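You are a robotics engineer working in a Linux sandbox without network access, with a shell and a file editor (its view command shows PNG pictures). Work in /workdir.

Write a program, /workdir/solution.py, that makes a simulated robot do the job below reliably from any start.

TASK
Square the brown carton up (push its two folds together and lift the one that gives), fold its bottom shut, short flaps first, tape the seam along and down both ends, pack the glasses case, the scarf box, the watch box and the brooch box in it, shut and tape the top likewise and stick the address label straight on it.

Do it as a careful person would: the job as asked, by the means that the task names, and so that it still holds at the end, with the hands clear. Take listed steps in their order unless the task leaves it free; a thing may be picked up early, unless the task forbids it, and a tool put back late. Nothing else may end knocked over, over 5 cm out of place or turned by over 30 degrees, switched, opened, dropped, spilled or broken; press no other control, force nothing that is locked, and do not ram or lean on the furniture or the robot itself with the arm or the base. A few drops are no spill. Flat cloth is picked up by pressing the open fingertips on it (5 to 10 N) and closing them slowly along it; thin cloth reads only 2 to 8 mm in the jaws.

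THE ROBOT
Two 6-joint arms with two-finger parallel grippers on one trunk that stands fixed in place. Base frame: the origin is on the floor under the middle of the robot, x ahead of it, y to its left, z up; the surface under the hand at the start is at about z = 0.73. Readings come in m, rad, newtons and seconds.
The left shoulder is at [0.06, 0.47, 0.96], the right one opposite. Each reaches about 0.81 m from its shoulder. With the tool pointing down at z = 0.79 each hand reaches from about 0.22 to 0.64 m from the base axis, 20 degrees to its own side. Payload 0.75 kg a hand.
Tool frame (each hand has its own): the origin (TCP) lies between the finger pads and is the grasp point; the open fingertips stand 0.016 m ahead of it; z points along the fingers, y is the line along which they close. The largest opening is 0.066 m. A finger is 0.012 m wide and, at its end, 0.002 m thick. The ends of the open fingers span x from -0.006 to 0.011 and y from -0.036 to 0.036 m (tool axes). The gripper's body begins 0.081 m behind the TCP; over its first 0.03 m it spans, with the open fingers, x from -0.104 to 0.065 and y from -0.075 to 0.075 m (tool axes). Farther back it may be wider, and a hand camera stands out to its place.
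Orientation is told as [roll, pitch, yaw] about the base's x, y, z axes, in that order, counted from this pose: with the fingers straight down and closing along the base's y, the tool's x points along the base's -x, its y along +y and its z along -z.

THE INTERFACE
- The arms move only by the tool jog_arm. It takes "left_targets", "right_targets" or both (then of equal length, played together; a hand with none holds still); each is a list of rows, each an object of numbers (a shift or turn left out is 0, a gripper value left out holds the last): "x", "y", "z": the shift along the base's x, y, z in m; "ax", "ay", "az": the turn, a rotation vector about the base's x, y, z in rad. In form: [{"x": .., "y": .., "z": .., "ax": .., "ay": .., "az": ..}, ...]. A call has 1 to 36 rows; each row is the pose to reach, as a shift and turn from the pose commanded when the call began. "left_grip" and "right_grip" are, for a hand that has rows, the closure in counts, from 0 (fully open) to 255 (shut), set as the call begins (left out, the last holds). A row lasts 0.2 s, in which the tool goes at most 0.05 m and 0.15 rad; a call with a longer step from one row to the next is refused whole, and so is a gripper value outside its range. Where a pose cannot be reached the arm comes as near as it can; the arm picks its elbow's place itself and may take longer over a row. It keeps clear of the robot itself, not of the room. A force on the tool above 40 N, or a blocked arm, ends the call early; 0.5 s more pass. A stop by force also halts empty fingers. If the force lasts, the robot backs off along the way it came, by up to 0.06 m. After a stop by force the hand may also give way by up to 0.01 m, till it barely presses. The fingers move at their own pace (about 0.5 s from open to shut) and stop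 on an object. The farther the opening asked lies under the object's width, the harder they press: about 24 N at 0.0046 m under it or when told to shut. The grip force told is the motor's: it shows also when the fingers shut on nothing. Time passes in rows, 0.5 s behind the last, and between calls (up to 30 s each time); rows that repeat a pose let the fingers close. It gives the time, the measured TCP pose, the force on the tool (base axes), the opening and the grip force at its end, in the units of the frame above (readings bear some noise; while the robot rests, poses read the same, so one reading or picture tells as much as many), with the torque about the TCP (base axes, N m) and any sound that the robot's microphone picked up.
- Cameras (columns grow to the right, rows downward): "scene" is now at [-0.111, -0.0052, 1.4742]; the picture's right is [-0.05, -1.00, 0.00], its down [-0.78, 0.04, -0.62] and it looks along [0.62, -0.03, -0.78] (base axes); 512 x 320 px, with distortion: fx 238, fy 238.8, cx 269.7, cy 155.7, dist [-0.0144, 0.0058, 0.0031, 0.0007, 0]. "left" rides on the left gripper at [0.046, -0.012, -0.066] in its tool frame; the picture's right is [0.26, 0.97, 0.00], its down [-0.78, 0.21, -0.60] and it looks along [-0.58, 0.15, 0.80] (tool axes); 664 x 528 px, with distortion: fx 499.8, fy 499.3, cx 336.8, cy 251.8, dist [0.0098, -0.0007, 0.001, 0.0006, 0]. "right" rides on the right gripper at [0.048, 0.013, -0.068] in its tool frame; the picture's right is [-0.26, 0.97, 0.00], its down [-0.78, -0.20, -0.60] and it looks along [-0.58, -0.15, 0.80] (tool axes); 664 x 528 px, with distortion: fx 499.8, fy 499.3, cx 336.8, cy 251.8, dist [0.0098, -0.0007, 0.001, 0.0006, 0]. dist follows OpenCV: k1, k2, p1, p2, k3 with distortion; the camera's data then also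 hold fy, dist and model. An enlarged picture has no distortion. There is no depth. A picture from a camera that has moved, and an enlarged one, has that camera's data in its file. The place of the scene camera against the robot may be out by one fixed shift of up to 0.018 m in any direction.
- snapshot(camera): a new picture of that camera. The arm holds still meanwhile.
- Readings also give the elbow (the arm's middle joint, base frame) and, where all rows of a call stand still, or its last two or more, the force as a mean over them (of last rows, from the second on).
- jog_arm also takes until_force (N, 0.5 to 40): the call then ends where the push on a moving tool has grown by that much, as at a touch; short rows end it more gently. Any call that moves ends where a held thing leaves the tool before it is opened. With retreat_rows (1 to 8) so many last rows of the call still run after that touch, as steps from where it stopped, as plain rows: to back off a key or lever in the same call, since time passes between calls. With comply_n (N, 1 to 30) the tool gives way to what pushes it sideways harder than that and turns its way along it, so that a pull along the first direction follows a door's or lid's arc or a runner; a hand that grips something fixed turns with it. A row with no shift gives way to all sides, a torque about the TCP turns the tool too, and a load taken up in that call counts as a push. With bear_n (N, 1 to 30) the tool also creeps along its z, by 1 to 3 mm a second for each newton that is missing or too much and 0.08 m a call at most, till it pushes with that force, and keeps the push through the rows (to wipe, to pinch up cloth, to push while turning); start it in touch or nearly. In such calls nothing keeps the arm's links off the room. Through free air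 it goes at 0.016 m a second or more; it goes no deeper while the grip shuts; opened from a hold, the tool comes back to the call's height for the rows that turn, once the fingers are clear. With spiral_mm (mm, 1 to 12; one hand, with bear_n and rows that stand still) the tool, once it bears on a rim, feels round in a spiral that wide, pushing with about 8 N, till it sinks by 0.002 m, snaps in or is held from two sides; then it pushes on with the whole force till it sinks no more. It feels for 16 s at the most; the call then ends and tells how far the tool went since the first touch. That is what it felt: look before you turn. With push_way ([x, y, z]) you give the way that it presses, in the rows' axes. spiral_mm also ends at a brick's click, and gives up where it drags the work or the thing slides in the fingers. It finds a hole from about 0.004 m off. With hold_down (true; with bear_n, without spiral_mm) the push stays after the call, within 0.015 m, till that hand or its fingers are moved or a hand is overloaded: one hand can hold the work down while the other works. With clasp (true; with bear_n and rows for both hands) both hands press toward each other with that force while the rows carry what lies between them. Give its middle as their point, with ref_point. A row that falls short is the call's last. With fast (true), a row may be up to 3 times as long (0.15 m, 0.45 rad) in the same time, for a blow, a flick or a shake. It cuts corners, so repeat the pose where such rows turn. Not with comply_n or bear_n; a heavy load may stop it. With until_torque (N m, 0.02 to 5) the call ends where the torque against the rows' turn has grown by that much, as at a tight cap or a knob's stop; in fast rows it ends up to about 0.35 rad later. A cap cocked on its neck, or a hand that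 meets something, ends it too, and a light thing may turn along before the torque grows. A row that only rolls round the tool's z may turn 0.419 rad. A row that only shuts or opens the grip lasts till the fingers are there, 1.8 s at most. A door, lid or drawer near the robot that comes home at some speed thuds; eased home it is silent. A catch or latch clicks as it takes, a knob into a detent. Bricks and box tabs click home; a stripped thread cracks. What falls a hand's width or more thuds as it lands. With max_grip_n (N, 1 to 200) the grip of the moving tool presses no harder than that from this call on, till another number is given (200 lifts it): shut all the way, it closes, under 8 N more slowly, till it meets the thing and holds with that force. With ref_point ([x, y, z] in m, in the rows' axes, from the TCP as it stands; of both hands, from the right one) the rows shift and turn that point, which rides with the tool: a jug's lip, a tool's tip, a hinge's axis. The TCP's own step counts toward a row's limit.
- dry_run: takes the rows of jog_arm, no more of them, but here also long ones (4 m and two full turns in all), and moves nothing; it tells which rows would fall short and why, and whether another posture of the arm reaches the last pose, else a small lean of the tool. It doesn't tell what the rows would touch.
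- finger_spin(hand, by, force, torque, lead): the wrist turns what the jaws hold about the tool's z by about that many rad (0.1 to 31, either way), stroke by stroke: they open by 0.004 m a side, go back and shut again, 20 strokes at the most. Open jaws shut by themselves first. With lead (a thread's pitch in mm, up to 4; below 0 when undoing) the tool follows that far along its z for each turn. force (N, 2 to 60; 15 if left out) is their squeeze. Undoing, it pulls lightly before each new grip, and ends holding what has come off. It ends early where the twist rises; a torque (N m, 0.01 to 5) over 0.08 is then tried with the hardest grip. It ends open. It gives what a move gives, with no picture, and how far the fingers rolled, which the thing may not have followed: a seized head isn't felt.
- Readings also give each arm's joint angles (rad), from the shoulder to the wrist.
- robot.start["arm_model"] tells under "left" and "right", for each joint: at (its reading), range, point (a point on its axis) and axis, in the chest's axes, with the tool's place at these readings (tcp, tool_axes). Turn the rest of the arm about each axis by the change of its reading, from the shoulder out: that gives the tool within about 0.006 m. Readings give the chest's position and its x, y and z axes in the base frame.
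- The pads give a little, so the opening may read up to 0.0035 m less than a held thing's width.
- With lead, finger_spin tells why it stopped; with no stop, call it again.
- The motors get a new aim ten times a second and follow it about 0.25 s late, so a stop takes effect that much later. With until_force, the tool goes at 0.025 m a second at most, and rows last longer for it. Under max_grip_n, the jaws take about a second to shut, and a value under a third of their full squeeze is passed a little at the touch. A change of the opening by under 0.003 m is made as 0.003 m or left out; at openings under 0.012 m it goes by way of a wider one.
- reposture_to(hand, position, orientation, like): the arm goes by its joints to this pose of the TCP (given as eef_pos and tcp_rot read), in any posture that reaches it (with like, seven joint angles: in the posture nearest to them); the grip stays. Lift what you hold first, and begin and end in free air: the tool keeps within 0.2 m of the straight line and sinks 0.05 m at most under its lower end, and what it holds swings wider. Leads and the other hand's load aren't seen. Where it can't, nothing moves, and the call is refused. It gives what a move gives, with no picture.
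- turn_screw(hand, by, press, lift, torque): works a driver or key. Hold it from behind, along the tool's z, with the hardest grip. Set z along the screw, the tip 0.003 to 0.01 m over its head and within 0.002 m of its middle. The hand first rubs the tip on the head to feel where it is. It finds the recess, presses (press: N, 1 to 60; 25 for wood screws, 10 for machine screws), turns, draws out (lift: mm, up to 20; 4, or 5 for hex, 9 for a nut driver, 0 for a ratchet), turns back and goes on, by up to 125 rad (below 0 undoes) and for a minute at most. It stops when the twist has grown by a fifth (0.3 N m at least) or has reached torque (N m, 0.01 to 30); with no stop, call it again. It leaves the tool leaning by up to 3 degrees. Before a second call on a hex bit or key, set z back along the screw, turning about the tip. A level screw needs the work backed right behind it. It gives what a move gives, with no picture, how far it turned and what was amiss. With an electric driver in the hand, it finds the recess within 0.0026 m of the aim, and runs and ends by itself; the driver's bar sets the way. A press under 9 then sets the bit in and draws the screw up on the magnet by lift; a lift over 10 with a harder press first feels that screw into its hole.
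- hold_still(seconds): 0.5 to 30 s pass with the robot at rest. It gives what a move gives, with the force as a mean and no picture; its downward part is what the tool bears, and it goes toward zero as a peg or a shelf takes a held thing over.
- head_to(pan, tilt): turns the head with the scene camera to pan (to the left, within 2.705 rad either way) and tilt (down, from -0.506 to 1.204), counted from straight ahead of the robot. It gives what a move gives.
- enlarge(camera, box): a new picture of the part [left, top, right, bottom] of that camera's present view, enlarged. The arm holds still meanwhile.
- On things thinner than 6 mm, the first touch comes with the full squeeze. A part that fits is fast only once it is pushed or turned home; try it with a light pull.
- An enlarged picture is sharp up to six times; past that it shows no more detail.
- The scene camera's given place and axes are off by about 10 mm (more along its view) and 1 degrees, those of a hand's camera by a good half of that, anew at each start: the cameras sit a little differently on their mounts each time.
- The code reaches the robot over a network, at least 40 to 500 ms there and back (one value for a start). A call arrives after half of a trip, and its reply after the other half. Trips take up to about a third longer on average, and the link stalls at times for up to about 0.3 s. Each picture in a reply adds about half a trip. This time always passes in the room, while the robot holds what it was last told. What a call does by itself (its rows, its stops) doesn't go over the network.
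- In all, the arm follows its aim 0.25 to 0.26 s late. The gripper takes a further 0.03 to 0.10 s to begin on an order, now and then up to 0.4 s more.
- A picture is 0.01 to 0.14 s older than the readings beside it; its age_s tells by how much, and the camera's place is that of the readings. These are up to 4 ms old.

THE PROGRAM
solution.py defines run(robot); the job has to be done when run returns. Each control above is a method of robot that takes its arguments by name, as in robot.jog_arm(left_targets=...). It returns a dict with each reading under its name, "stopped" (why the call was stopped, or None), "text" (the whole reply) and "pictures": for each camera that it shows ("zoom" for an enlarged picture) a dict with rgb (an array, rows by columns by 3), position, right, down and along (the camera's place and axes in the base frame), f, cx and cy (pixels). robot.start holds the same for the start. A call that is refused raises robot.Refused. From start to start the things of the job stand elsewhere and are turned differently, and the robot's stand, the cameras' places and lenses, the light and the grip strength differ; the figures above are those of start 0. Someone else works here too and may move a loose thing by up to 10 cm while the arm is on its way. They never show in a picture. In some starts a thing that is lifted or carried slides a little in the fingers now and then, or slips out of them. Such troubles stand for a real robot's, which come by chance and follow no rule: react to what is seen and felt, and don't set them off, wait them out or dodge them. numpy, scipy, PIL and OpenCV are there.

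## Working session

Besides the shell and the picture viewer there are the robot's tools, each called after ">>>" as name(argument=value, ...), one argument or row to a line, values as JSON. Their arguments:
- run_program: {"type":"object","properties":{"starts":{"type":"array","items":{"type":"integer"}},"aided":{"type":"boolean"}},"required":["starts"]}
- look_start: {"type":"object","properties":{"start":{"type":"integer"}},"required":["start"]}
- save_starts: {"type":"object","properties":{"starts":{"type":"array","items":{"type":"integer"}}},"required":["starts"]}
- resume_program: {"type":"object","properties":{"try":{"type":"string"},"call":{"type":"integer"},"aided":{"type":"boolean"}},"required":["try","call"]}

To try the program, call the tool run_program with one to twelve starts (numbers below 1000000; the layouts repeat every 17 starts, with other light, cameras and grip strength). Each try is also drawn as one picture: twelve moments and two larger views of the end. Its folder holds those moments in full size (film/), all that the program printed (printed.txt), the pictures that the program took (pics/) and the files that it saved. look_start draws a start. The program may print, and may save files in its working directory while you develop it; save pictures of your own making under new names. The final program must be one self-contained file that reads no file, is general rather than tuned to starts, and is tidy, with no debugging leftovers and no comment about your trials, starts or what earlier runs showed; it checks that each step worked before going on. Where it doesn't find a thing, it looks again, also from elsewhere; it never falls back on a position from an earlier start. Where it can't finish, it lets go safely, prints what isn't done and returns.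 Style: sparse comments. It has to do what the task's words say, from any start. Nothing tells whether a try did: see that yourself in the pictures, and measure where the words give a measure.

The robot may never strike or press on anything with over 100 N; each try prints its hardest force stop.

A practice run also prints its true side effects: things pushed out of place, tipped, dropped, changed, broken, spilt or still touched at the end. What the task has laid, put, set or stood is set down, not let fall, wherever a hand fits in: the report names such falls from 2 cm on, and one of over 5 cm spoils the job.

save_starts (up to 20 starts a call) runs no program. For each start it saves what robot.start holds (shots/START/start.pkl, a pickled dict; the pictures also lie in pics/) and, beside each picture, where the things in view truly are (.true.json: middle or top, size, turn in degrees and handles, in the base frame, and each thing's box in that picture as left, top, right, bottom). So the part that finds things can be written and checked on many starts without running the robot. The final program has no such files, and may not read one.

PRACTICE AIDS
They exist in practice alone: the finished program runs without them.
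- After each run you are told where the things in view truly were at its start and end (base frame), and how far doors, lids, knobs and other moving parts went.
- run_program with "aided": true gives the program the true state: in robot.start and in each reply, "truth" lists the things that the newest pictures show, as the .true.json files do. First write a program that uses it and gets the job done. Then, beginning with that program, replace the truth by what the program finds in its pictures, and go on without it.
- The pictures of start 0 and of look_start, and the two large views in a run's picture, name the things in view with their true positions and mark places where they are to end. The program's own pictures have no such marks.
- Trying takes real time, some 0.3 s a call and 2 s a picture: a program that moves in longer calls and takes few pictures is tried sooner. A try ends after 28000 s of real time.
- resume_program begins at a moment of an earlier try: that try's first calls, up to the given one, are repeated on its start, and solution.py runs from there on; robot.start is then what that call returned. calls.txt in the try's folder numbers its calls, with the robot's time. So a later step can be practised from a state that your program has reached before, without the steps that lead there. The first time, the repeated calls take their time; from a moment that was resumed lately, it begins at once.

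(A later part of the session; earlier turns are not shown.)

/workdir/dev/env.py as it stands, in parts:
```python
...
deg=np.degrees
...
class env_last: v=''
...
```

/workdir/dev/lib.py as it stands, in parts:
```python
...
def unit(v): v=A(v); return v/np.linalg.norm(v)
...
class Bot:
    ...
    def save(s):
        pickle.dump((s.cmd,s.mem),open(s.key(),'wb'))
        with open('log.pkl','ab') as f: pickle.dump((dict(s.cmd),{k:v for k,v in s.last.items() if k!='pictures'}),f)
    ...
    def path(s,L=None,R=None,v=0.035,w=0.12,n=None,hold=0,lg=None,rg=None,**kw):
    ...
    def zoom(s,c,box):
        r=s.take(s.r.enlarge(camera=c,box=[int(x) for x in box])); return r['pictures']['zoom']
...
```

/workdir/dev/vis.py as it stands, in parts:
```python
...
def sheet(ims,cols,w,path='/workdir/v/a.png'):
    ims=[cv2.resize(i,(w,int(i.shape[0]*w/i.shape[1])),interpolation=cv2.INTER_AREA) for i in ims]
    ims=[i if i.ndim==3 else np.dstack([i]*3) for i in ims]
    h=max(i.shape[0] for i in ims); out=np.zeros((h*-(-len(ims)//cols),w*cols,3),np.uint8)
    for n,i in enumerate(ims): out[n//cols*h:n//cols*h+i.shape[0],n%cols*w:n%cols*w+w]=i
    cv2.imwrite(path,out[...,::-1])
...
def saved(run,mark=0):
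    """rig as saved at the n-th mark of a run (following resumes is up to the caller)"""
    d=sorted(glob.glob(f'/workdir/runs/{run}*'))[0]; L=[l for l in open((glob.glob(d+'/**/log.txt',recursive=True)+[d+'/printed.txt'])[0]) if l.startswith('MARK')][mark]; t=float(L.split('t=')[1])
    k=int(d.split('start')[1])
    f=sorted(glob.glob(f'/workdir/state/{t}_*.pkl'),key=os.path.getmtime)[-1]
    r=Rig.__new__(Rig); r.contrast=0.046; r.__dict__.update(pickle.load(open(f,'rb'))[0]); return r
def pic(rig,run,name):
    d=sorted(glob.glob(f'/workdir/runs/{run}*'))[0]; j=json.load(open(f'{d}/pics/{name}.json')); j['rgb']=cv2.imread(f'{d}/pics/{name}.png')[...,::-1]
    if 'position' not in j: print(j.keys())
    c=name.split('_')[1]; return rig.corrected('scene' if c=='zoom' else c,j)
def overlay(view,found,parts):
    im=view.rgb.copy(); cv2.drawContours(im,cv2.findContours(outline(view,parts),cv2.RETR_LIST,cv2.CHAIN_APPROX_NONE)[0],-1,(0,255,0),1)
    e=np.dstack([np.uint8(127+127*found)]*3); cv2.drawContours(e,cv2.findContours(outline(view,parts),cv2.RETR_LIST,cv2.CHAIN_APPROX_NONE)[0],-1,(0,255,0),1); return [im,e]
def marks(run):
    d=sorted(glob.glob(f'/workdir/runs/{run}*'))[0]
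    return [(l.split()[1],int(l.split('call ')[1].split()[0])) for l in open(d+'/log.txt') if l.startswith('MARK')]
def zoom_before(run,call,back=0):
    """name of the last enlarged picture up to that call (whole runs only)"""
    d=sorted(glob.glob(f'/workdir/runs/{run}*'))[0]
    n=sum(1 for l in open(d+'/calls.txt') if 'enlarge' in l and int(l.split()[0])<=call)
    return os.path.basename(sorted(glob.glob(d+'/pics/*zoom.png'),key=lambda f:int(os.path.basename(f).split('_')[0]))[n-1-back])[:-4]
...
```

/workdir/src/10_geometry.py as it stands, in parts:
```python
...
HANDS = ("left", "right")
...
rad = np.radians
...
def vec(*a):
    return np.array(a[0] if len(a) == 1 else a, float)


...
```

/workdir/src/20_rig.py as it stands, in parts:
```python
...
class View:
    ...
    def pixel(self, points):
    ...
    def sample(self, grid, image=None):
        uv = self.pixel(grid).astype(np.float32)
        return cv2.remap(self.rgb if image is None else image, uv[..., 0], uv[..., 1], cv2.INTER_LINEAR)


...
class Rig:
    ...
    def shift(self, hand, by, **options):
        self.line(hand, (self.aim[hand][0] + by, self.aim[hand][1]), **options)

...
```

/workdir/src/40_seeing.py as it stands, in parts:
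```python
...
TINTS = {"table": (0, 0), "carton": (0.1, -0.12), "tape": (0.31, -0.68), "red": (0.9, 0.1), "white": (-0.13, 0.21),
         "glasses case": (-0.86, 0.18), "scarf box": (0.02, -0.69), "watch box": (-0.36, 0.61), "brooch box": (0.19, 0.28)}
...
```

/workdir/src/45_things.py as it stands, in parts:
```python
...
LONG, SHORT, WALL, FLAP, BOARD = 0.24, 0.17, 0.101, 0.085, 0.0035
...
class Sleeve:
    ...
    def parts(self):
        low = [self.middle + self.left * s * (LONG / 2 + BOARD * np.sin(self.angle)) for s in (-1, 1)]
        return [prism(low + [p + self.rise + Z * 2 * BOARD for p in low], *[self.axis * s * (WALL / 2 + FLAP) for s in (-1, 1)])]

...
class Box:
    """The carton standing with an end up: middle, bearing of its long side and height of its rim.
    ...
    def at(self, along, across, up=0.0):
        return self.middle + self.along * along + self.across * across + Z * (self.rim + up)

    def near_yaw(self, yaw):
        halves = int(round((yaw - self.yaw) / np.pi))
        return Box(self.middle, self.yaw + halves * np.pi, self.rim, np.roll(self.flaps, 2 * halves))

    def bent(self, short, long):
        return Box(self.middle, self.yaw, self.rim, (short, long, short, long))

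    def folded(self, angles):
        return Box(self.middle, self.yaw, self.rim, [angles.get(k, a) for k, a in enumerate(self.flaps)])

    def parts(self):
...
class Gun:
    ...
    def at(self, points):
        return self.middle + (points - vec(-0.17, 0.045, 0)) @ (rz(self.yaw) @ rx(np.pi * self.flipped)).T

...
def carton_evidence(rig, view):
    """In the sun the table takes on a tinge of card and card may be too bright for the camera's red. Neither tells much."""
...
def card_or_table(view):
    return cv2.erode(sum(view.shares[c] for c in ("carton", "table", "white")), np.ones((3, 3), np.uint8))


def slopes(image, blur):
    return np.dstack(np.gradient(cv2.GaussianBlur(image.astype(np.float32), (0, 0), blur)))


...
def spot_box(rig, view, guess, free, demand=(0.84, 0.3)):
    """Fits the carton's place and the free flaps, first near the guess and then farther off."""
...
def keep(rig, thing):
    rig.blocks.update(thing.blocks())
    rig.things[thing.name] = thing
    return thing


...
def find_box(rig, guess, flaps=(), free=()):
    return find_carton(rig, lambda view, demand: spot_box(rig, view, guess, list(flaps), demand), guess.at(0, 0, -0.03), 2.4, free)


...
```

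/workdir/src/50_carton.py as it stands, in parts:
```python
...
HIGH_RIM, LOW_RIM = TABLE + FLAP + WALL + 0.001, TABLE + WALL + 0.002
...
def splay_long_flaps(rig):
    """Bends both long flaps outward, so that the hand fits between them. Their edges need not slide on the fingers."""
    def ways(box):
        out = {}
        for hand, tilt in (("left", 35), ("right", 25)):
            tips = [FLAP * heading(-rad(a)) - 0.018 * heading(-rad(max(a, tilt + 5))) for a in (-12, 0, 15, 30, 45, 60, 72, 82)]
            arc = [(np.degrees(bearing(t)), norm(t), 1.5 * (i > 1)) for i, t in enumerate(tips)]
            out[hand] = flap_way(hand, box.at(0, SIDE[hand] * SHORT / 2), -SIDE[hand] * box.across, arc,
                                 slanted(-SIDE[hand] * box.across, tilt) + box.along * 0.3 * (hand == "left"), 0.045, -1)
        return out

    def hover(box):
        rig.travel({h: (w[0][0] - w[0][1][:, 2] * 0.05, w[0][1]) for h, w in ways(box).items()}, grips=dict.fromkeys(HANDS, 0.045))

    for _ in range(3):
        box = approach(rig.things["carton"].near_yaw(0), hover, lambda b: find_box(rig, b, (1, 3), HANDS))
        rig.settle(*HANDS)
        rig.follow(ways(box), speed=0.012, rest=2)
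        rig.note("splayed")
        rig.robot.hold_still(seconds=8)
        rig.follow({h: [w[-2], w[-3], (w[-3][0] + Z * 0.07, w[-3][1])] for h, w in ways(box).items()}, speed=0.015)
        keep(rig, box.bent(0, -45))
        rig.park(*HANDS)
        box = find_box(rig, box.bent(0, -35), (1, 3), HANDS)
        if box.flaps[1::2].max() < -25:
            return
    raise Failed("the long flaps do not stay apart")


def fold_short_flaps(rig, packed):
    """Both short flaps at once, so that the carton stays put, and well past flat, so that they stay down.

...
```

```bash
cd /workdir; cp dev/solution_129.py solution.py; sed -n '/MARK 6/,$p' runs/134_start103/log.txt | cut -c1-170 | head -14; for s in $(seq 96 107); do echo "== $s"; grep -a "Trouble\|again\|Packing on" runs/134_start$s/log.txt | sed 's/.*\(Trouble\|Taking\|Packing on\|Squaring\)/\1/' | cut -c1-110 | uniq -c; done; cat runs/134_start*/log.txt | grep -a LIMIT | sed "s/.*LIMIT \([a-z]*\) \([-0-9.]*\) .* over=\([-0-9]*\) \(.*\)/\1 \4 \2 \3/" | awk '{k=$1" "$2" "$3; n[k]++; if($(NF-1)<m[k])m[k]=$(NF-1); if(!(k in o)||$NF>o[k])o[k]=$NF} END{for(k in n)print k,n[k],m[k],o[k]}' | sort
```

```text
MARK 6:turn_it_upright cpu 2 call 305 t=568.2
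splayed: c=[ 0.411 -0.209  0.782] long=[ 1.   -0.05 -0.  ] up=[ 0. -0.  1.] wall ? B ? 90 90 90 T 0 0 -82 -81
splayed: c=[ 0.411 -0.21   0.782] long=[ 1.   -0.05  0.  ] up=[-0.  0.  1.] wall ? B 90 ? 90 90 T 0 0 -83 -83
splayed: c=[ 0.41  -0.208  0.782] long=[ 1.   -0.06  0.  ] up=[-0.  0.  1.] wall ? B 90 ? 90 90 T 0 0 -83 -84
Trouble: the long flaps do not stay apart
['splay_long_flaps:279']
trouble: c=[0. 0. 0.] long=[1. 0. 0.] up=[0. 0. 1.] wall ? B ? ? ? ? T ? ? -49 ?
splayed: c=[ 0.409 -0.206  0.782] long=[ 1.   -0.06  0.  ] up=[-0.  0.  1.] wall ? B 90 ? 90 90 T 0 0 -83 -84
splayed: c=[ 0.409 -0.205  0.782] long=[ 1.   -0.06 -0.  ] up=[ 0. -0.  1.] wall ? B ? 90 90 90 T 0 0 -83 -84
splayed: c=[ 0.409 -0.202  0.782] long=[ 1.   -0.07  0.  ] up=[-0.  0.  1.] wall ? B 90 ? 90 90 T 0 0 -84 -85
Trouble: the long flaps do not stay apart
['splay_long_flaps:279']
trouble: c=[0. 0. 0.] long=[1. 0. 0.] up=[0. 0. 1.] wall ? B ? ? ? ? T ? ? -50 ?
splayed: c=[ 0.407 -0.201  0.782] long=[ 1.   -0.07  0.  ] up=[-0.  0.  1.] wall ? B 90 ? 90 90 T 0 0 -83 -84
== 96
== 97
== 98
== 99
      1 Packing on: stopped in row 1 (left hand): the held thing left the tool; the commanded pose is now the measured
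      1 Trouble: the roller does not come to bear on the carton
== 100
      1 Packing on: stopped in row 5 (right hand): the held thing left the tool; the commanded pose is now the measure
      1 Trouble: stopped in row 19 (right hand): the held thing left the tool; the commanded pose is now the measured 
== 101
== 102
== 103
      3 Trouble: the long flaps do not stay apart
== 104
== 105
      1 Trouble: the roller does not come to bear on the carton
== 106
      1 Packing on: stopped in row 5 (left hand): the held thing left the tool; the commanded pose is now the measured
== 107
left ['turn_over:231', 'clasp:211'] 1 -0.02 -8
right ['<lambda>:52', 'fold_short_flaps:313'] 1 -0.03 -0
```

```bash
cd /workdir && sed -n '128,211p' src/45_things.py; cat src/40_seeing.py; ls runs/134_start103/pics/*zoom.png | sort -t/ -k4 -n | tail -6
```

```text
    name = "tape gun"

    def __init__(self, middle, yaw, flipped=False):
        self.middle, self.yaw, self.flipped = vec(middle[0], middle[1], TABLE + 0.029 - 0.003 * flipped), yaw, flipped

    def at(self, points):
        return self.middle + (points - vec(-0.17, 0.045, 0)) @ (rz(self.yaw) @ rx(np.pi * self.flipped)).T

    def parts(self, *which):
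        return [self.at(p) for p in which or (GUN_ROLL, GUN_HANDLE)]

    def blocks(self):
        return {name: block(self.at(vec(u, v, 0)), self.yaw + a * (-1) ** self.flipped, du, dv, TABLE + top) for name, u, v, a, du, dv, top in
                (("roll", -0.106, 0.061, 0, 0.053, 0.036, 0.058), ("roll's sides", -0.106, 0.061, 0, 0.036, 0.053, 0.058),
                 ("nose", -0.03, 0.022, -0.5, 0.05, 0.022, 0.058), ("handle", -0.231, 0.037, 0, 0.064, 0.012, 0.046))}


def carton_evidence(rig, view):
    """In the sun the table takes on a tinge of card and card may be too bright for the camera's red. Neither tells much."""
    found, rgb = evidence(rig, view, ["carton"], ["table", "white"]), cv2.GaussianBlur(view.rgb, (0, 0), 1.5)
    (_, blue, light), bare, size = np.moveaxis(tint(rgb), -1, 0), view.shares["table"] ** 2, (int(view.focal[0] / 4),) * 2
    bright = light > cv2.blur(light * bare, size) / (cv2.blur(bare, size) + 1e-6) - 0.15
    tinged = bright & (cv2.GaussianBlur(card_mix(rig, view), (0, 0), 2) < 0.88 * rig.contrast)
    found[tinged] = np.minimum(found[tinged], 0)
    found[(rgb[..., 0] > 234) & (blue < rig.table_tint[view.name][1] - 0.06) & (found < 0.2)] = 0.2
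    found[(rgb[..., 0] > 250) & (found < 0)] *= 0.15
    return found


def card_or_table(view):
    return cv2.erode(sum(view.shares[c] for c in ("carton", "table", "white")), np.ones((3, 3), np.uint8))


def slopes(image, blur):
    return np.dstack(np.gradient(cv2.GaussianBlur(image.astype(np.float32), (0, 0), blur)))


def card_edges(rig, view, found):
    """Evidence whose sum inside an outline tells how much of the outline lies on sharp edges that have the card inside."""
    plain, steps = cv2.erode(card_or_table(view), None) > 0.5, slopes(np.log(view.rgb.mean(2) + 20), 1.2)
    size = np.linalg.norm(steps, axis=2) + 1e-6
    rise = (slopes(np.clip(card_mix(rig, view) / rig.contrast, -0.3, 1.5) + 0.4 * found, 4) * steps).sum(2) / size
    inward = steps * (plain * np.clip(size / 0.02 - 1, 0, 1) * np.tanh(rise / 0.025) / size)[..., None]
    return -slopes(inward[..., 0], 2)[..., 0] - slopes(inward[..., 1], 2)[..., 1]


def spot_sleeve(rig, view, angles, demand=(0.84, 0.3)):
    """Fits the lying carton, flat, square or beginning at other angles, and takes the best fit.

    Its shadow can pass for a leaning wall, so another angle has to fit clearly better than square."""
    def build(x):
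        return Sleeve(x, x[2], angle if angle in (FLAT, SQUARE) else max(x[3], FLAT))

    found, best, score = carton_evidence(rig, view), None, 0
    for angle in angles:
        for p in patches(view, found, TABLE + SHORT / 2 * np.sin(angle), 0.015)[:1]:
            sleeve = build(fit([(view, found, lambda x: build(x).parts())],
                               (p[0], p[1] + SHORT / 2 * np.cos(angle), np.pi / 2, angle), (0.02, 0.02, 0.25, 0.25), 26))
            match, seen = edge_match(view, found, sleeve.parts())
            worth = match + 0.025 * (angle == SQUARE)
            if worth > score and match > demand[0] and seen > demand[1]:
                best, score = sleeve, worth + 0.01
        if score > 0.975:
            break
    return best


def on_lines(view, box):
    """Sets the shut carton on the lines of its lid, its seam and its near end, which shade and sun do not shift."""
    steps = slopes(np.log(view.rgb.mean(2) + 20), 0.8) * (card_or_table(view) > 0.3)[..., None]
    a, b, foot = -LONG / 2 - BOARD, SHORT / 2 + BOARD, TABLE - box.rim
    lines = [((a, y, BOARD), (-a, y, BOARD)) for y in (-b, 0, b)] + [((a, y, 0), (a, y, foot)) for y in (-b, b)] \
        + [((x, -b, z), (x, b, z)) for x, z in ((-a, BOARD), (a, 0), (a, foot))]
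    moves = np.mgrid[-9:10, -12:13, -14:15].reshape(3, -1).T * (0.0015, 0.0015, 0.012)
    turns, worth = rz(box.near_yaw(0).yaw + moves[:, 2]).transpose(0, 2, 1), 0
    for ends in vec(lines):
        right, down = unit(np.diff(view.pixel([box.near_yaw(0).at(*end) for end in ends]), axis=0)[0])
        across = cv2.GaussianBlur(np.clip(abs(steps @ (right, -down)) / 0.03 - 0.3, 0, 1).astype(np.float32), (0, 0), 1.2)
        points = np.linspace(*ends, int(norm(ends[1] - ends[0]) / 0.005)) @ turns
        worth += view.sample(box.at(0, 0) + (moves * (1, 1, 0))[:, None] + points, across).sum(1)
    best = moves[worth.argmax()]
    return Box(box.middle + best, box.yaw + best[2], box.rim, box.flaps)




# Seeing: a thing is a set of convex parts, and it is where their outline covers most of its colour

# log(red / green) and log(blue / green), counted from those of the table
TINTS = {"table": (0, 0), "carton": (0.1, -0.12), "tape": (0.31, -0.68), "red": (0.9, 0.1), "white": (-0.13, 0.21),
         "glasses case": (-0.86, 0.18), "scarf box": (0.02, -0.69), "watch box": (-0.36, 0.61), "brooch box": (0.19, 0.28)}


def tint(rgb):
    r, g, b = np.moveaxis(np.log(rgb.astype(np.float32) + 4), -1, 0)
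    return np.stack([r - g, b - g, np.maximum(np.maximum(r, g), b)], -1)


def table_tint(views):
    """The table is the palest of the large warm areas."""
    grid = plane(vec(0.3, -0.6, TABLE), X * 0.006, Y * 0.006, 65, 170)
    t = np.vstack([tint(v.sample(grid)[v.sees(grid)]) for v in views])
    t = t[(abs(t[:, 0] - 0.18) < 0.2) & (abs(t[:, 0] - t[:, 1] - 0.5) < 0.3) & (t[:, 2] > 4.3)]
    warmth = t[:, 0] - t[:, 1]
    mode = np.percentile(warmth, 25)
    for _ in range(6):
        near = abs(warmth - mode) < 0.07
        mode = np.median(warmth[near])
    return np.median(t[near], 0)


def card_mix(rig, view):
    """The mix of the two tints that grain and shade change least, so that it tells card from table."""
    t = tint(cv2.GaussianBlur(view.rgb, (0, 0), 0.7)) - rig.table_tint[view.name]
    return cv2.GaussianBlur(t[..., 0] + 0.45 * t[..., 1], (0, 0), 1).astype(np.float32)


def card_contrast(rig, view):
    """The mix of the flat carton, which is the only large thing of its colour."""
    mix = view.sample(plane(vec(0.3, -0.42, TABLE), X * 0.004, Y * 0.004, 70, 100), card_mix(rig, view))
    return np.clip(np.median(np.r_[0.05, mix[(mix > 0.03) & (mix < 0.1)]]), 0.04, 0.075)


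def evidence(rig, view, colours, against=None):
    """For each pixel: 1 for these colours, -1 for those against them and 0 for the rest, the robot and the floor."""
    if view.shares is None:
        t = tint(cv2.GaussianBlur(view.rgb, (0, 0), 0.7)) - rig.table_tint[view.name]
        d = np.linalg.norm(t[:, :, None, :2] - vec(list(TINTS.values())).astype(np.float32), axis=-1)
        shares = np.exp((d.min(-1, keepdims=True) - d) / 0.04)
        shares /= shares.sum(-1, keepdims=True)
        card = 0.5 + 0.5 * np.tanh((card_mix(rig, view) / rig.contrast - 0.54) / 0.2)
        shares[..., :2] = shares[..., :2].sum(-1, keepdims=True) * np.dstack([1 - card, card])
        grey = (d[..., list(TINTS).index("white")] < 0.25) & (t[..., 2] < -0.6)
        dark = cv2.dilate((grey | (t[..., 2] < -1.5)).astype(np.uint8), np.ones((3, 3), np.uint8))
        view.shares = dict(zip(TINTS, np.moveaxis(shares * (1 - dark[..., None]), -1, 0)))
        for pale in ("table", "white"):
            view.shares[pale] *= np.clip((t[..., 2] + 0.8) / 0.25, 0, 1)
    against = [c for c in TINTS if c not in colours] if against is None else against
    found = sum(view.shares[c] for c in colours) - sum(view.shares[c] for c in against)
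    if "carton" in colours:
        x = np.linspace(rig.edge + 0.002, rig.edge - 0.15, 2)
        found[outline(view, [vec([(a, b, TABLE) for a in x for b in (-0.7, 0.4)])]) > 0] = 0
    return found.astype(np.float32)


def outline(view, parts):
    mask = np.zeros(view.rgb.shape[:2], np.uint8)
    uv = np.round(view.pixel(np.vstack(parts)) * 16).astype(np.int32)
    for points in np.split(uv, np.cumsum([len(p) for p in parts])[:-1]):
        cv2.fillConvexPoly(mask, cv2.convexHull(points), 1, shift=4)
    return mask


def fit(layers, start, spread, rounds=18, stay=0.0):
    """Layers are (view, evidence, shape). Gives the shapes' parameters that cover most evidence."""
    def worth(x):
        parts = {shape: shape(x) for _, _, shape in layers}
        total = 0.0
        for view, found, shape in layers:
            total += cv2.sumElems(cv2.copyTo(found, outline(view, parts[shape])))[0] * view.weight
        return total - stay * (((x - start) / spread) ** 2).sum()

    start, spread, rng = vec(start), vec(spread), np.random.default_rng(0)
    mean, scatter = start, np.eye(len(start))
    weights = np.log(12.5 / np.arange(1, 13)) / np.log(12.5 / np.arange(1, 13)).sum()
    for _ in range(rounds):
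        steps = rng.standard_normal((20 + len(start), len(start))) @ np.linalg.cholesky(scatter).T
        steps = np.vstack([steps, -steps])
        best = steps[np.argsort([-worth(mean + s * spread) for s in steps])[:12]]
        mean, scatter = mean + weights @ best * spread, 0.35 * scatter + 0.65 * (best.T * weights) @ best
    return mean


def likeness(view, found, parts):
    """How well an outline and the evidence agree, from 0 to 1, and which share of the outline is in view."""
    inside = outline(view, parts)
    reach = 2 * int(np.sqrt(inside.sum()) * 0.08 + 2) + 1
    ring = cv2.dilate(inside, np.ones((reach, reach), np.uint8)) > inside
    hit, miss, spill = found[inside > 0].clip(0).sum(), -found[inside > 0].clip(None, 0).sum(), found[ring].clip(0).sum()
    return hit / (hit + miss + spill + 1), (hit + miss) / (inside.sum() + 1) * view.sees(np.vstack(parts), 0).mean()


def edge_match(view, found, parts):
    """Which share of an outline has the colour just inside and not just outside, and which share of it can be judged."""
    pixels = view.focal[0] / norm(np.vstack(parts).mean(0) - view.place)
    inside = outline(view, parts)
    depth = (cv2.distanceTransform(inside, cv2.DIST_L2, 3) - cv2.distanceTransform(1 - inside, cv2.DIST_L2, 3)) / pixels
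    votes = (found * np.sign(depth))[(abs(depth) > 0.003) & (abs(depth) < 0.012)]
    return votes.clip(0).sum() / (abs(votes).sum() + 1), abs(votes).sum() / (len(votes) + 1) * view.sees(np.vstack(parts), 0).mean()


def patches(view, found, height, least):
    """The middles, at this height, of the patches of a colour that are at least so many square metres large."""
    mask = cv2.morphologyEx((found > 0.3).astype(np.uint8), cv2.MORPH_OPEN, np.ones((3, 3), np.uint8))
    _, _, stats, middles = cv2.connectedComponentsWithStats(mask)
    out = []
    for area, uv in sorted(zip(stats[1:, 4], middles[1:].tolist()), reverse=True):
        ray = view.axes @ np.r_[(uv - view.middle) / view.focal, 1]
        depth = (height - view.place[2]) / ray[2]
        if depth > 0 and area * (depth / view.focal[0]) ** 2 > least:
            out.append(view.place + ray * depth)
    return out


def prism(corners, *offsets):
    return np.vstack([vec(corners) + o for o in offsets])


def slab(middle, yaw, length, width, low, high):
    corners = [middle[:2] + (heading(yaw) * a * length + heading(yaw + np.pi / 2) * b * width)[:2] / 2 for a in (-1, 1) for b in (-1, 1)]
    return prism(np.c_[corners, np.zeros(4)], Z * low, Z * high)


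def table_edge(rig, view):
    """How near the table comes, as far as it is seen."""
    grid = plane(vec(0.15, -0.55, TABLE), X * 0.002, Y * 0.01, 130, 100)
    bright = tint(view.rgb)[..., 2] - rig.table_tint[view.name][2] > -0.45
    bare = view.sample(grid, evidence(rig, view, ["table"]) * bright) > 0.3
    share = (bare & view.sees(grid)).sum(1) / np.maximum(view.sees(grid).sum(1), 1)
    return 0.15 + 0.002 * np.argmax(share > 0.3)
runs/134_start103/pics/444_zoom.png
runs/134_start103/pics/449_zoom.png
runs/134_start103/pics/451_zoom.png
runs/134_start103/pics/455_zoom.png
runs/134_start103/pics/459_zoom.png
runs/134_start103/pics/460_zoom.png
```

```bash
cd /workdir && cat > dev/t1.py <<'E'
import sys; sys.path.insert(0,'dev')
from vis import *
run='134_start103'
rig=saved(run,6)
print(rig.table_tint,rig.contrast)
v=pic(rig,run,'459_zoom')
g=Box(vec(.41,-.196,0),rad(-5),LOW_RIM).bent(0,-35)
b=spot_box(rig,v,g,[1,3]); print(b.middle,deg(b.yaw),b.flaps,env_last.v)
sheet(overlay(v,carton_evidence(rig,v),b.parts()),2,800)
E
python dev/t1.py
```

```text
{'left': array([ 0.122, -0.237,  5.293], dtype=float32), 'right': array([ 0.182, -0.281,  5.263], dtype=float32), 'scene': array([ 0.118, -0.255,  5.13 ], dtype=float32)} 0.054554123
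[ 0.403 -0.192  0.   ] -5.526921659120919 [  0.      7.93    0.    -48.739] [0.969 0.839]
```

View /workdir/v/a.png

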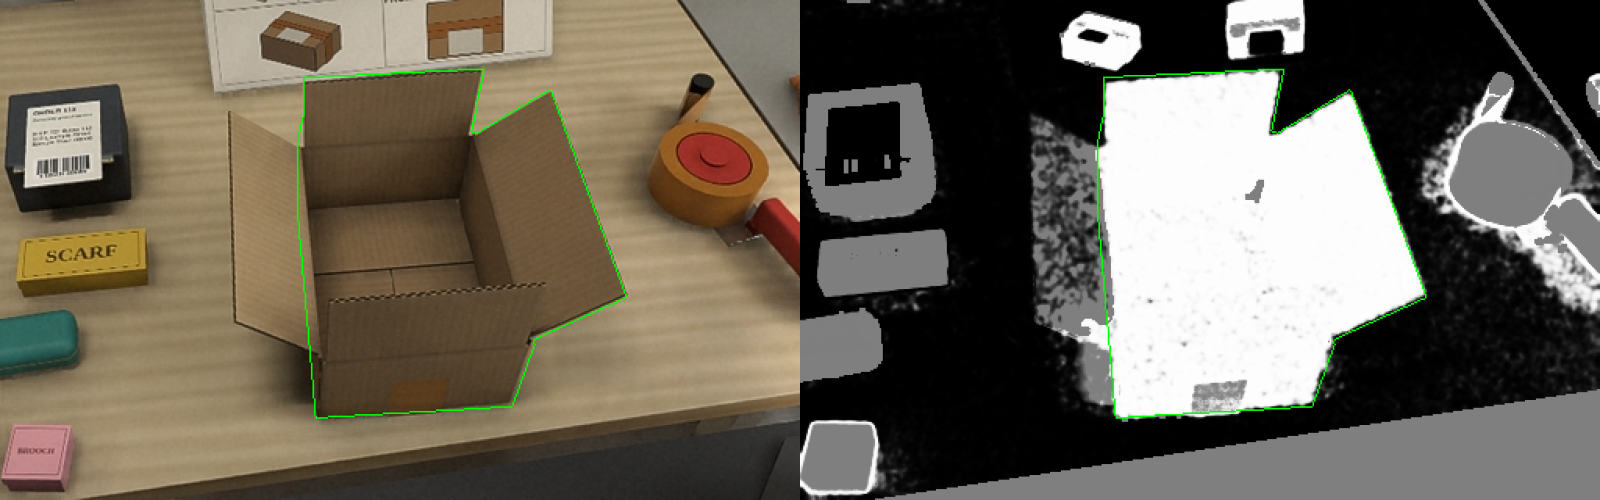

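```bash
cd /workdir && python - <<'E'
p='src/45_things.py'; s=open(p).read()
s=s.replace('''def on_lines(view, box):
    """Sets the shut carton on the lines of its lid, its seam and its near end, which shade and sun do not shift."""
    steps = slopes(np.log(view.rgb.mean(2) + 20), 0.8) * (card_or_table(view) > 0.3)[..., None]
''','''def lines_along(view, ends):
    """For each pixel, from 0 to 1, how clearly a line runs through it the same way as between these two points."""
    steps = slopes(np.log(view.rgb.mean(2) + 20), 0.8) * (card_or_table(view) > 0.3)[..., None]
    right, down = unit(np.diff(view.pixel(ends), axis=0)[0])
    return cv2.GaussianBlur(np.clip(abs(steps @ (right, -down)) / 0.03 - 0.3, 0, 1).astype(np.float32), (0, 0), 1.2)


def spread_angle(view, box, side):
    """The angle of a long flap that leans outward, or None. Its edges tell, since its lit face may be as pale as the table."""
    angles = np.arange(-70, -25)
    hinge = box.at(0, side * SHORT / 2)
    tips = hinge + FLAP * (np.cos(rad(angles))[:, None] * Z - np.sin(rad(angles))[:, None] * side * box.across)
    end = box.along * (LONG / 2 - 0.002)
    long, far, near = [view.sample(np.linspace(a, b, 30, axis=1), lines_along(view, [a[20], b[20]])).mean(1) for a, b in
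                       ((tips - end, tips + end), (0 * tips + hinge + end, tips + end), (0 * tips + hinge - end, tips - end))]
    worth = (2 * long + far + near) / 4
    spread_angle.last = worth.max(), long[worth.argmax()], far[worth.argmax()], near[worth.argmax()], angles[worth.argmax()]  #dev
    return angles[worth.argmax()] if worth.max() > 0.4 else None


def on_lines(view, box):
    """Sets the shut carton on the lines of its lid, its seam and its near end, which shade and sun do not shift."""
''')
s=s.replace('''        right, down = unit(np.diff(view.pixel([box.near_yaw(0).at(*end) for end in ends]), axis=0)[0])
        across = cv2.GaussianBlur(np.clip(abs(steps @ (right, -down)) / 0.03 - 0.3, 0, 1).astype(np.float32), (0, 0), 1.2)
''','''        across = lines_along(view, [box.near_yaw(0).at(*end) for end in ends])
''')
open(p,'w').write(s)
E
cat > dev/t1.py <<'E'
import sys; sys.path.insert(0,'dev')
from vis import *
for s in range(96,108):
    run=f'134_start{s}'; M=[(i,m) for i,m in enumerate(marks(run)) if m[0][:2] in('6:','7:')]
    o=[]
    for i,m in M:
        rig=saved(run,i); v=pic(rig,run,zoom_before(run,m[1])); b=rig.things['carton'].near_yaw(0); carton_evidence(rig,v)
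        for side in (1,-1):
            spread_angle(v,b,side); o.append(f'{b.flaps[2-side]:.0f}:'+(' '.join('%.2f'%x for x in spread_angle.last[:4])+' %d'%spread_angle.last[4] if m[0][0]=='7' else '%.2f'%spread_angle.last[0]))
    if s==103:
        v=pic(rig,run,'459_zoom'); b=spot_box(rig,v,Box(vec(.41,-.196,0),rad(-5),LOW_RIM).bent(0,-35),[1,3])
        for side in (1,-1): spread_angle(v,b,side); o.append(str(vec(spread_angle.last).round(2)))
    print(s,' | '.join(o))
E
python dev/t1.py; grep -n "flaps" src/70_pack.py
```

```text
96 0:0.13 | 0:0.12 | -48:0.74 0.87 0.69 0.53 -49 | -50:0.70 0.66 0.79 0.68 -52
97 0:0.22 | 0:0.22 | -43:0.69 0.89 0.22 0.78 -52 | -45:0.72 0.70 0.71 0.77 -48
98 0:0.20 | 0:0.22 | -49:0.77 0.85 0.75 0.61 -51 | -46:0.73 0.67 0.86 0.70 -49
99 0:0.22 | 0:0.19 | -50:0.78 0.90 0.59 0.75 -52 | -47:0.58 0.45 0.81 0.61 -48
100 0:0.22 | 0:0.09 | -48:0.81 0.88 0.76 0.69 -50 | -48:0.59 0.53 0.80 0.51 -50
101 0:0.17 | 0:0.12 | -49:0.78 0.85 0.73 0.69 -51 | -48:0.63 0.53 0.77 0.67 -50
102 0:0.28 | 0:0.20 | -49:0.68 0.71 0.69 0.62 -51 | -46:0.64 0.60 0.78 0.56 -47
103 0:0.16 | 0:0.13 | [  0.72   0.89   0.53   0.57 -54.  ] | [  0.76   0.73   0.82   0.74 -52.  ]
104 0:0.12 | 0:0.24 | -50:0.69 0.91 0.28 0.67 -52 | -44:0.57 0.40 0.66 0.82 -48
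105 0:0.15 | 0:0.11 | -53:0.76 0.88 0.65 0.63 -55 | -47:0.75 0.68 0.81 0.82 -48
106 0:0.16 | 0:0.21 | -51:0.75 0.91 0.73 0.44 -53 | -50:0.63 0.42 0.78 0.92 -51
107 0:0.17 | 0:0.16 | -49:0.83 0.91 0.73 0.76 -51 | -49:0.67 0.53 0.73 0.86 -52
```

```bash
cd /workdir && python - <<'E'
p='src/50_carton.py'; s=open(p).read()
s=s.replace('''        box = find_box(rig, box.bent(0, -35), (1, 3), HANDS)
        if box.flaps[1::2].max() < -25:
            return
''','''        box = find_box(rig, box.bent(0, -35), (1, 3), HANDS)
        for side in (1, -1):
            if box.flaps[2 - side] > -40:
                angle = spread_angle(rig, rig.zoom(box.at(0, 0, -0.03), 2.4), box, side)
                box = keep(rig, box.folded({2 - side: angle} if angle else {}))
        if box.flaps[1::2].max() < -25:
            return
''')
open(p,'w').write(s)
p='src/45_things.py'; s=open(p).read()
s=s.replace('''def card_or_table(view):
    return cv2.erode(sum(view.shares[c] for c in ("carton", "table", "white")), np.ones((3, 3), np.uint8))''','''def card_or_table(rig, view):
    evidence(rig, view, ["table"])
    return cv2.erode(sum(view.shares[c] for c in ("carton", "table", "white")), np.ones((3, 3), np.uint8))''')
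s=s.replace("card_or_table(view)","card_or_table(rig, view)").replace("lines_along(view,","lines_along(rig, view,").replace("spread_angle(view,","spread_angle(rig, view,").replace("on_lines(view,","on_lines(rig, view,")
s=s.replace('''    evidence(rig, view, ["table"])
    return cv2.erode(sum(view.shares[c] for c in''','''    return cv2.erode(sum(colour_shares(rig, view)[c] for c in''')
open(p,'w').write(s)
p='src/40_seeing.py'; s=open(p).read()
s=s.replace('''def evidence(rig, view, colours, against=None):
    """For each pixel: 1 for these colours, -1 for those against them and 0 for the rest, the robot and the floor."""
    if view.shares is None:''','''def colour_shares(rig, view):
    if view.shares is None:''')
s=s.replace('''    against = [c for c in TINTS if c not in colours] if against is None else against
    found = sum(view.shares[c] for c in colours) - sum(view.shares[c] for c in against)
''','''    return view.shares


def evidence(rig, view, colours, against=None):
    """For each pixel: 1 for these colours, -1 for those against them and 0 for the rest, the robot and the floor."""
    shares = colour_shares(rig, view)
    against = [c for c in TINTS if c not in colours] if against is None else against
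    found = sum(shares[c] for c in colours) - sum(shares[c] for c in against)
''')
open(p,'w').write(s)
E
grep -n "card_or_table\|on_lines" src/*.py | cut -c1-140; for s in $(seq 96 107); do echo "== $s $(grep -ac 'MARK gun' runs/134_start$s/log.txt)"; done | xargs; for s in 99 105 107; do echo == $s; grep -ao "cells.*\|Trouble.*\|MARK [0-9]*:.\{12\}\|^\['.*" runs/134_start$s/log.txt | sed -n '/MARK 4/,$p' | grep -v "MARK [46-9]\|MARK 12" | sed 's/cells //; s/  */ /g' | tr '\n' ' ' | cut -c1-1300; echo; done
```

```text
src/45_things.py:157:def card_or_table(rig, view):
src/45_things.py:167:    plain, steps = cv2.erode(card_or_table(rig, view), None) > 0.5, slopes(np.log(view.rgb.mean(2) + 20), 1.2)
src/45_things.py:197:    steps = slopes(np.log(view.rgb.mean(2) + 20), 0.8) * (card_or_table(rig, view) > 0.3)[..., None]
src/45_things.py:215:def on_lines(rig, view, box):
src/45_things.py:245:            return on_lines(rig, view, build(x)) if view.name == "scene" and not free and guess.flaps.min() > 85 else b
== 96 2 == 97 2 == 98 2 == 99 10 == 100 4 == 101 4 == 102 3 == 103 1 == 104 3 == 105 9 == 106 2 == 107 5
== 99
[0.34 0.28 0.23] [1. 1. 1. 1. 1. 1. 1. 1. 1. 1.] [0.8 0.69 0.03] [1. 1. 1. 1. 1. 1. 1. 1. 1. 1.] [0.79 0.69 0.61] MARK 5:shut_and_tap MARK 10:fold_the_top [0.32 0.23 0.18] [1. 1. 1. 1. 1. 1. 1. 1. 1. 1.] [0.04 0.04 0.22] [1. 1. 1. 1. 1. 1. 1. 1. 1. 1.] [0.04 0.04 0.26] [1. 1. 1. 1. 1. 1. 1. 1. 1. 1.] [0.03 0.06 0.24] Trouble: the roller does not come to bear on the carton ['<lambda>:53', 'seal:31', 'tape_seam:373', 'strip:326', 'near_end:307', 'bear:243'] [1. 1. 1. 1. 1. 1. 1. 1. 1. 1.] [0.35 0.21 0.19] [1. 1. 1. 1. 1. 1. 1. 1. 1. 1.] [0.03 0.07 0.24] [1. 1. 1. 1. 1. 1. 1. 1. 1. 1.] [0.32 0.03 0.23] [1. 1. 1. 1. 1. 1. 1. 1. 1. 1.] [0.32 0.05 0.25] [1. 1. 1.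 1. 1. 1. 1. 1. 1. 1.] [0.29 0.25 0.21] MARK 11:shut_and_tap 

== 105
[0.36 0.41 0.06] [1. 1. 1. 1. 1. 1. 1. 1. 1. 1.] [0.97 0.88 0.83] [0.4 0.45 0.08] [1. 1. 1. 1. 1. 1. 1. 1. 1. 1.] [0.93 0.85 0.83] [0.4 0.46 0.03] [1. 1. 1. 1. 1. 1. 1. 1. 1. 1.] [1.17 0.88 0.81] Trouble: the roller does not come to bear on the carton ['<lambda>:47', 'seal:31', 'tape_seam:373', 'strip:319', 'far_end:258', 'bear_on_line:253', 'bear:243'] [1. 1. 1. 1. 1. 1. 1. 1. 1. 1.] [0.54 0.47 0.03] [1. 1. 1. 1. 1. 1. 1. 1. 1. 1.] [0.58 0.79 0.81] [0.6 0.47 0.04] [1. 1. 1. 1. 1. 1. 1. 1. 1. 1.] [0.57 0.78 0.76] [0.55 0.47 0.03] [1. 1. 1. 1. 1. 1. 1. 1. 1. 1.] [0.62 0.76 0.76] [0.57 0.46 0.03] [1. 1. 1. 1. 1. 1. 1. 1. 1. 1.] [0.59 0.74 0.76] MARK 5:shut_and_tap MARK 10:fold_the_top [0.4 0.31 0.31] [1. 1. 1. 1. 1. 1. 1. 1. 1. 1.] [0.91 0.82 0.67] MARK 11:shut_and_tap 

== 107
[0.39 0.43 0.44] [ 1. 1. 1. 1. 1. 1. -0. -1. -1. 1.] [0.88 0.03 0.02] [1. 1. 1. 1. 1. 1. 1. 1. 1. 1.] [0.88 0.8 0.04] [1. 1. 1. 1. 1. 1. 1. 1. 1. 1.] [0.9 0.79 0.79] MARK 5:shut_and_tap MARK 10:fold_the_top [0.4 0.3 0.28] [1. 1. 1. 1. 1. 1. 1. 1. 1. 1.] [0.04 0.04 0.35] [1. 1. 1. 1. 1. 1. 1. 1. 1. 1.] [0.76 0.67 0.37] MARK 11:shut_and_tap 
```

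```bash
cd /workdir && python - <<'E'
from PIL import Image
import glob
I=[Image.open(glob.glob(f'runs/134_start{s}/**/walls.png',recursive=True)[0]).convert('RGB') for s in (105,99,107)]
W=Image.new('RGB',(280*6,200*4))
W.paste(I[0].crop((0,0,280*4,200)),(0,0)); W.paste(I[0].crop((280*12,0,280*14,200)),(280*4,0))
W.paste(I[1].crop((0,0,280*6,200)),(0,200)); W.paste(I[1].crop((280*6,0,280*12,200)),(0,400)); W.paste(I[2].crop((280,0,280*7,200)),(0,600))
W.save('v/a.png')
E
sed -n '/MARK gun/,/MARK off/p' runs/134_start105/log.txt | head -9 | sed 's/  */ /g' | cut -c1-260
```

```text
MARK gun call 166 t=314.2
 r 0.2/3.9 hold 0.3 1.3 match 0.88 0.52 arrived w18.9 n [121 9 95] rock 0.2 TRUE [125 7 95] err [ 2 -1 -2] axis [-2 -1] box [ 428 -169]
 r 0.3/3.9 pre w18.9 n [155 5 -58] rock 0.3 TRUE [157 4 -57] err [ 3 -1 -2] axis [-3 0] box [ 428 -168]
 r 4.2/3.9 give 0.4 r 5.7/3.9 give 0.9 hold 0.4 -0.1 match 0.81 0.70 w19.2 n [136 9 -56] rock 5.7 TRUE [139 0 -57] err [-1 -2 -2] axis [3 1] box [ 428 -169]
 r 5.6/3.9 give -1.5 righted w19.4 n [136 4 -59] rock 5.6 TRUE [138 -4 -59] err [ 1 -2 -2] axis [1 2] box [ 428 -168]
 [188]>> heard: rip
 r 6.1/3.9 give 1.2 [190]>> heard: rip
 up w19.4 n [135 3 -7] rock 6.1 TRUE [136 -5 -7] err [ 1 -2 -3] axis [1 2] box [ 428 -168]
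 r 3.8/3.9 pre w18.9 n [105 4 33] rock 3.8 TRUE [107 -5 32] err [ 1 -2 -2] axis [-1 2] box [ 428 -168]
```

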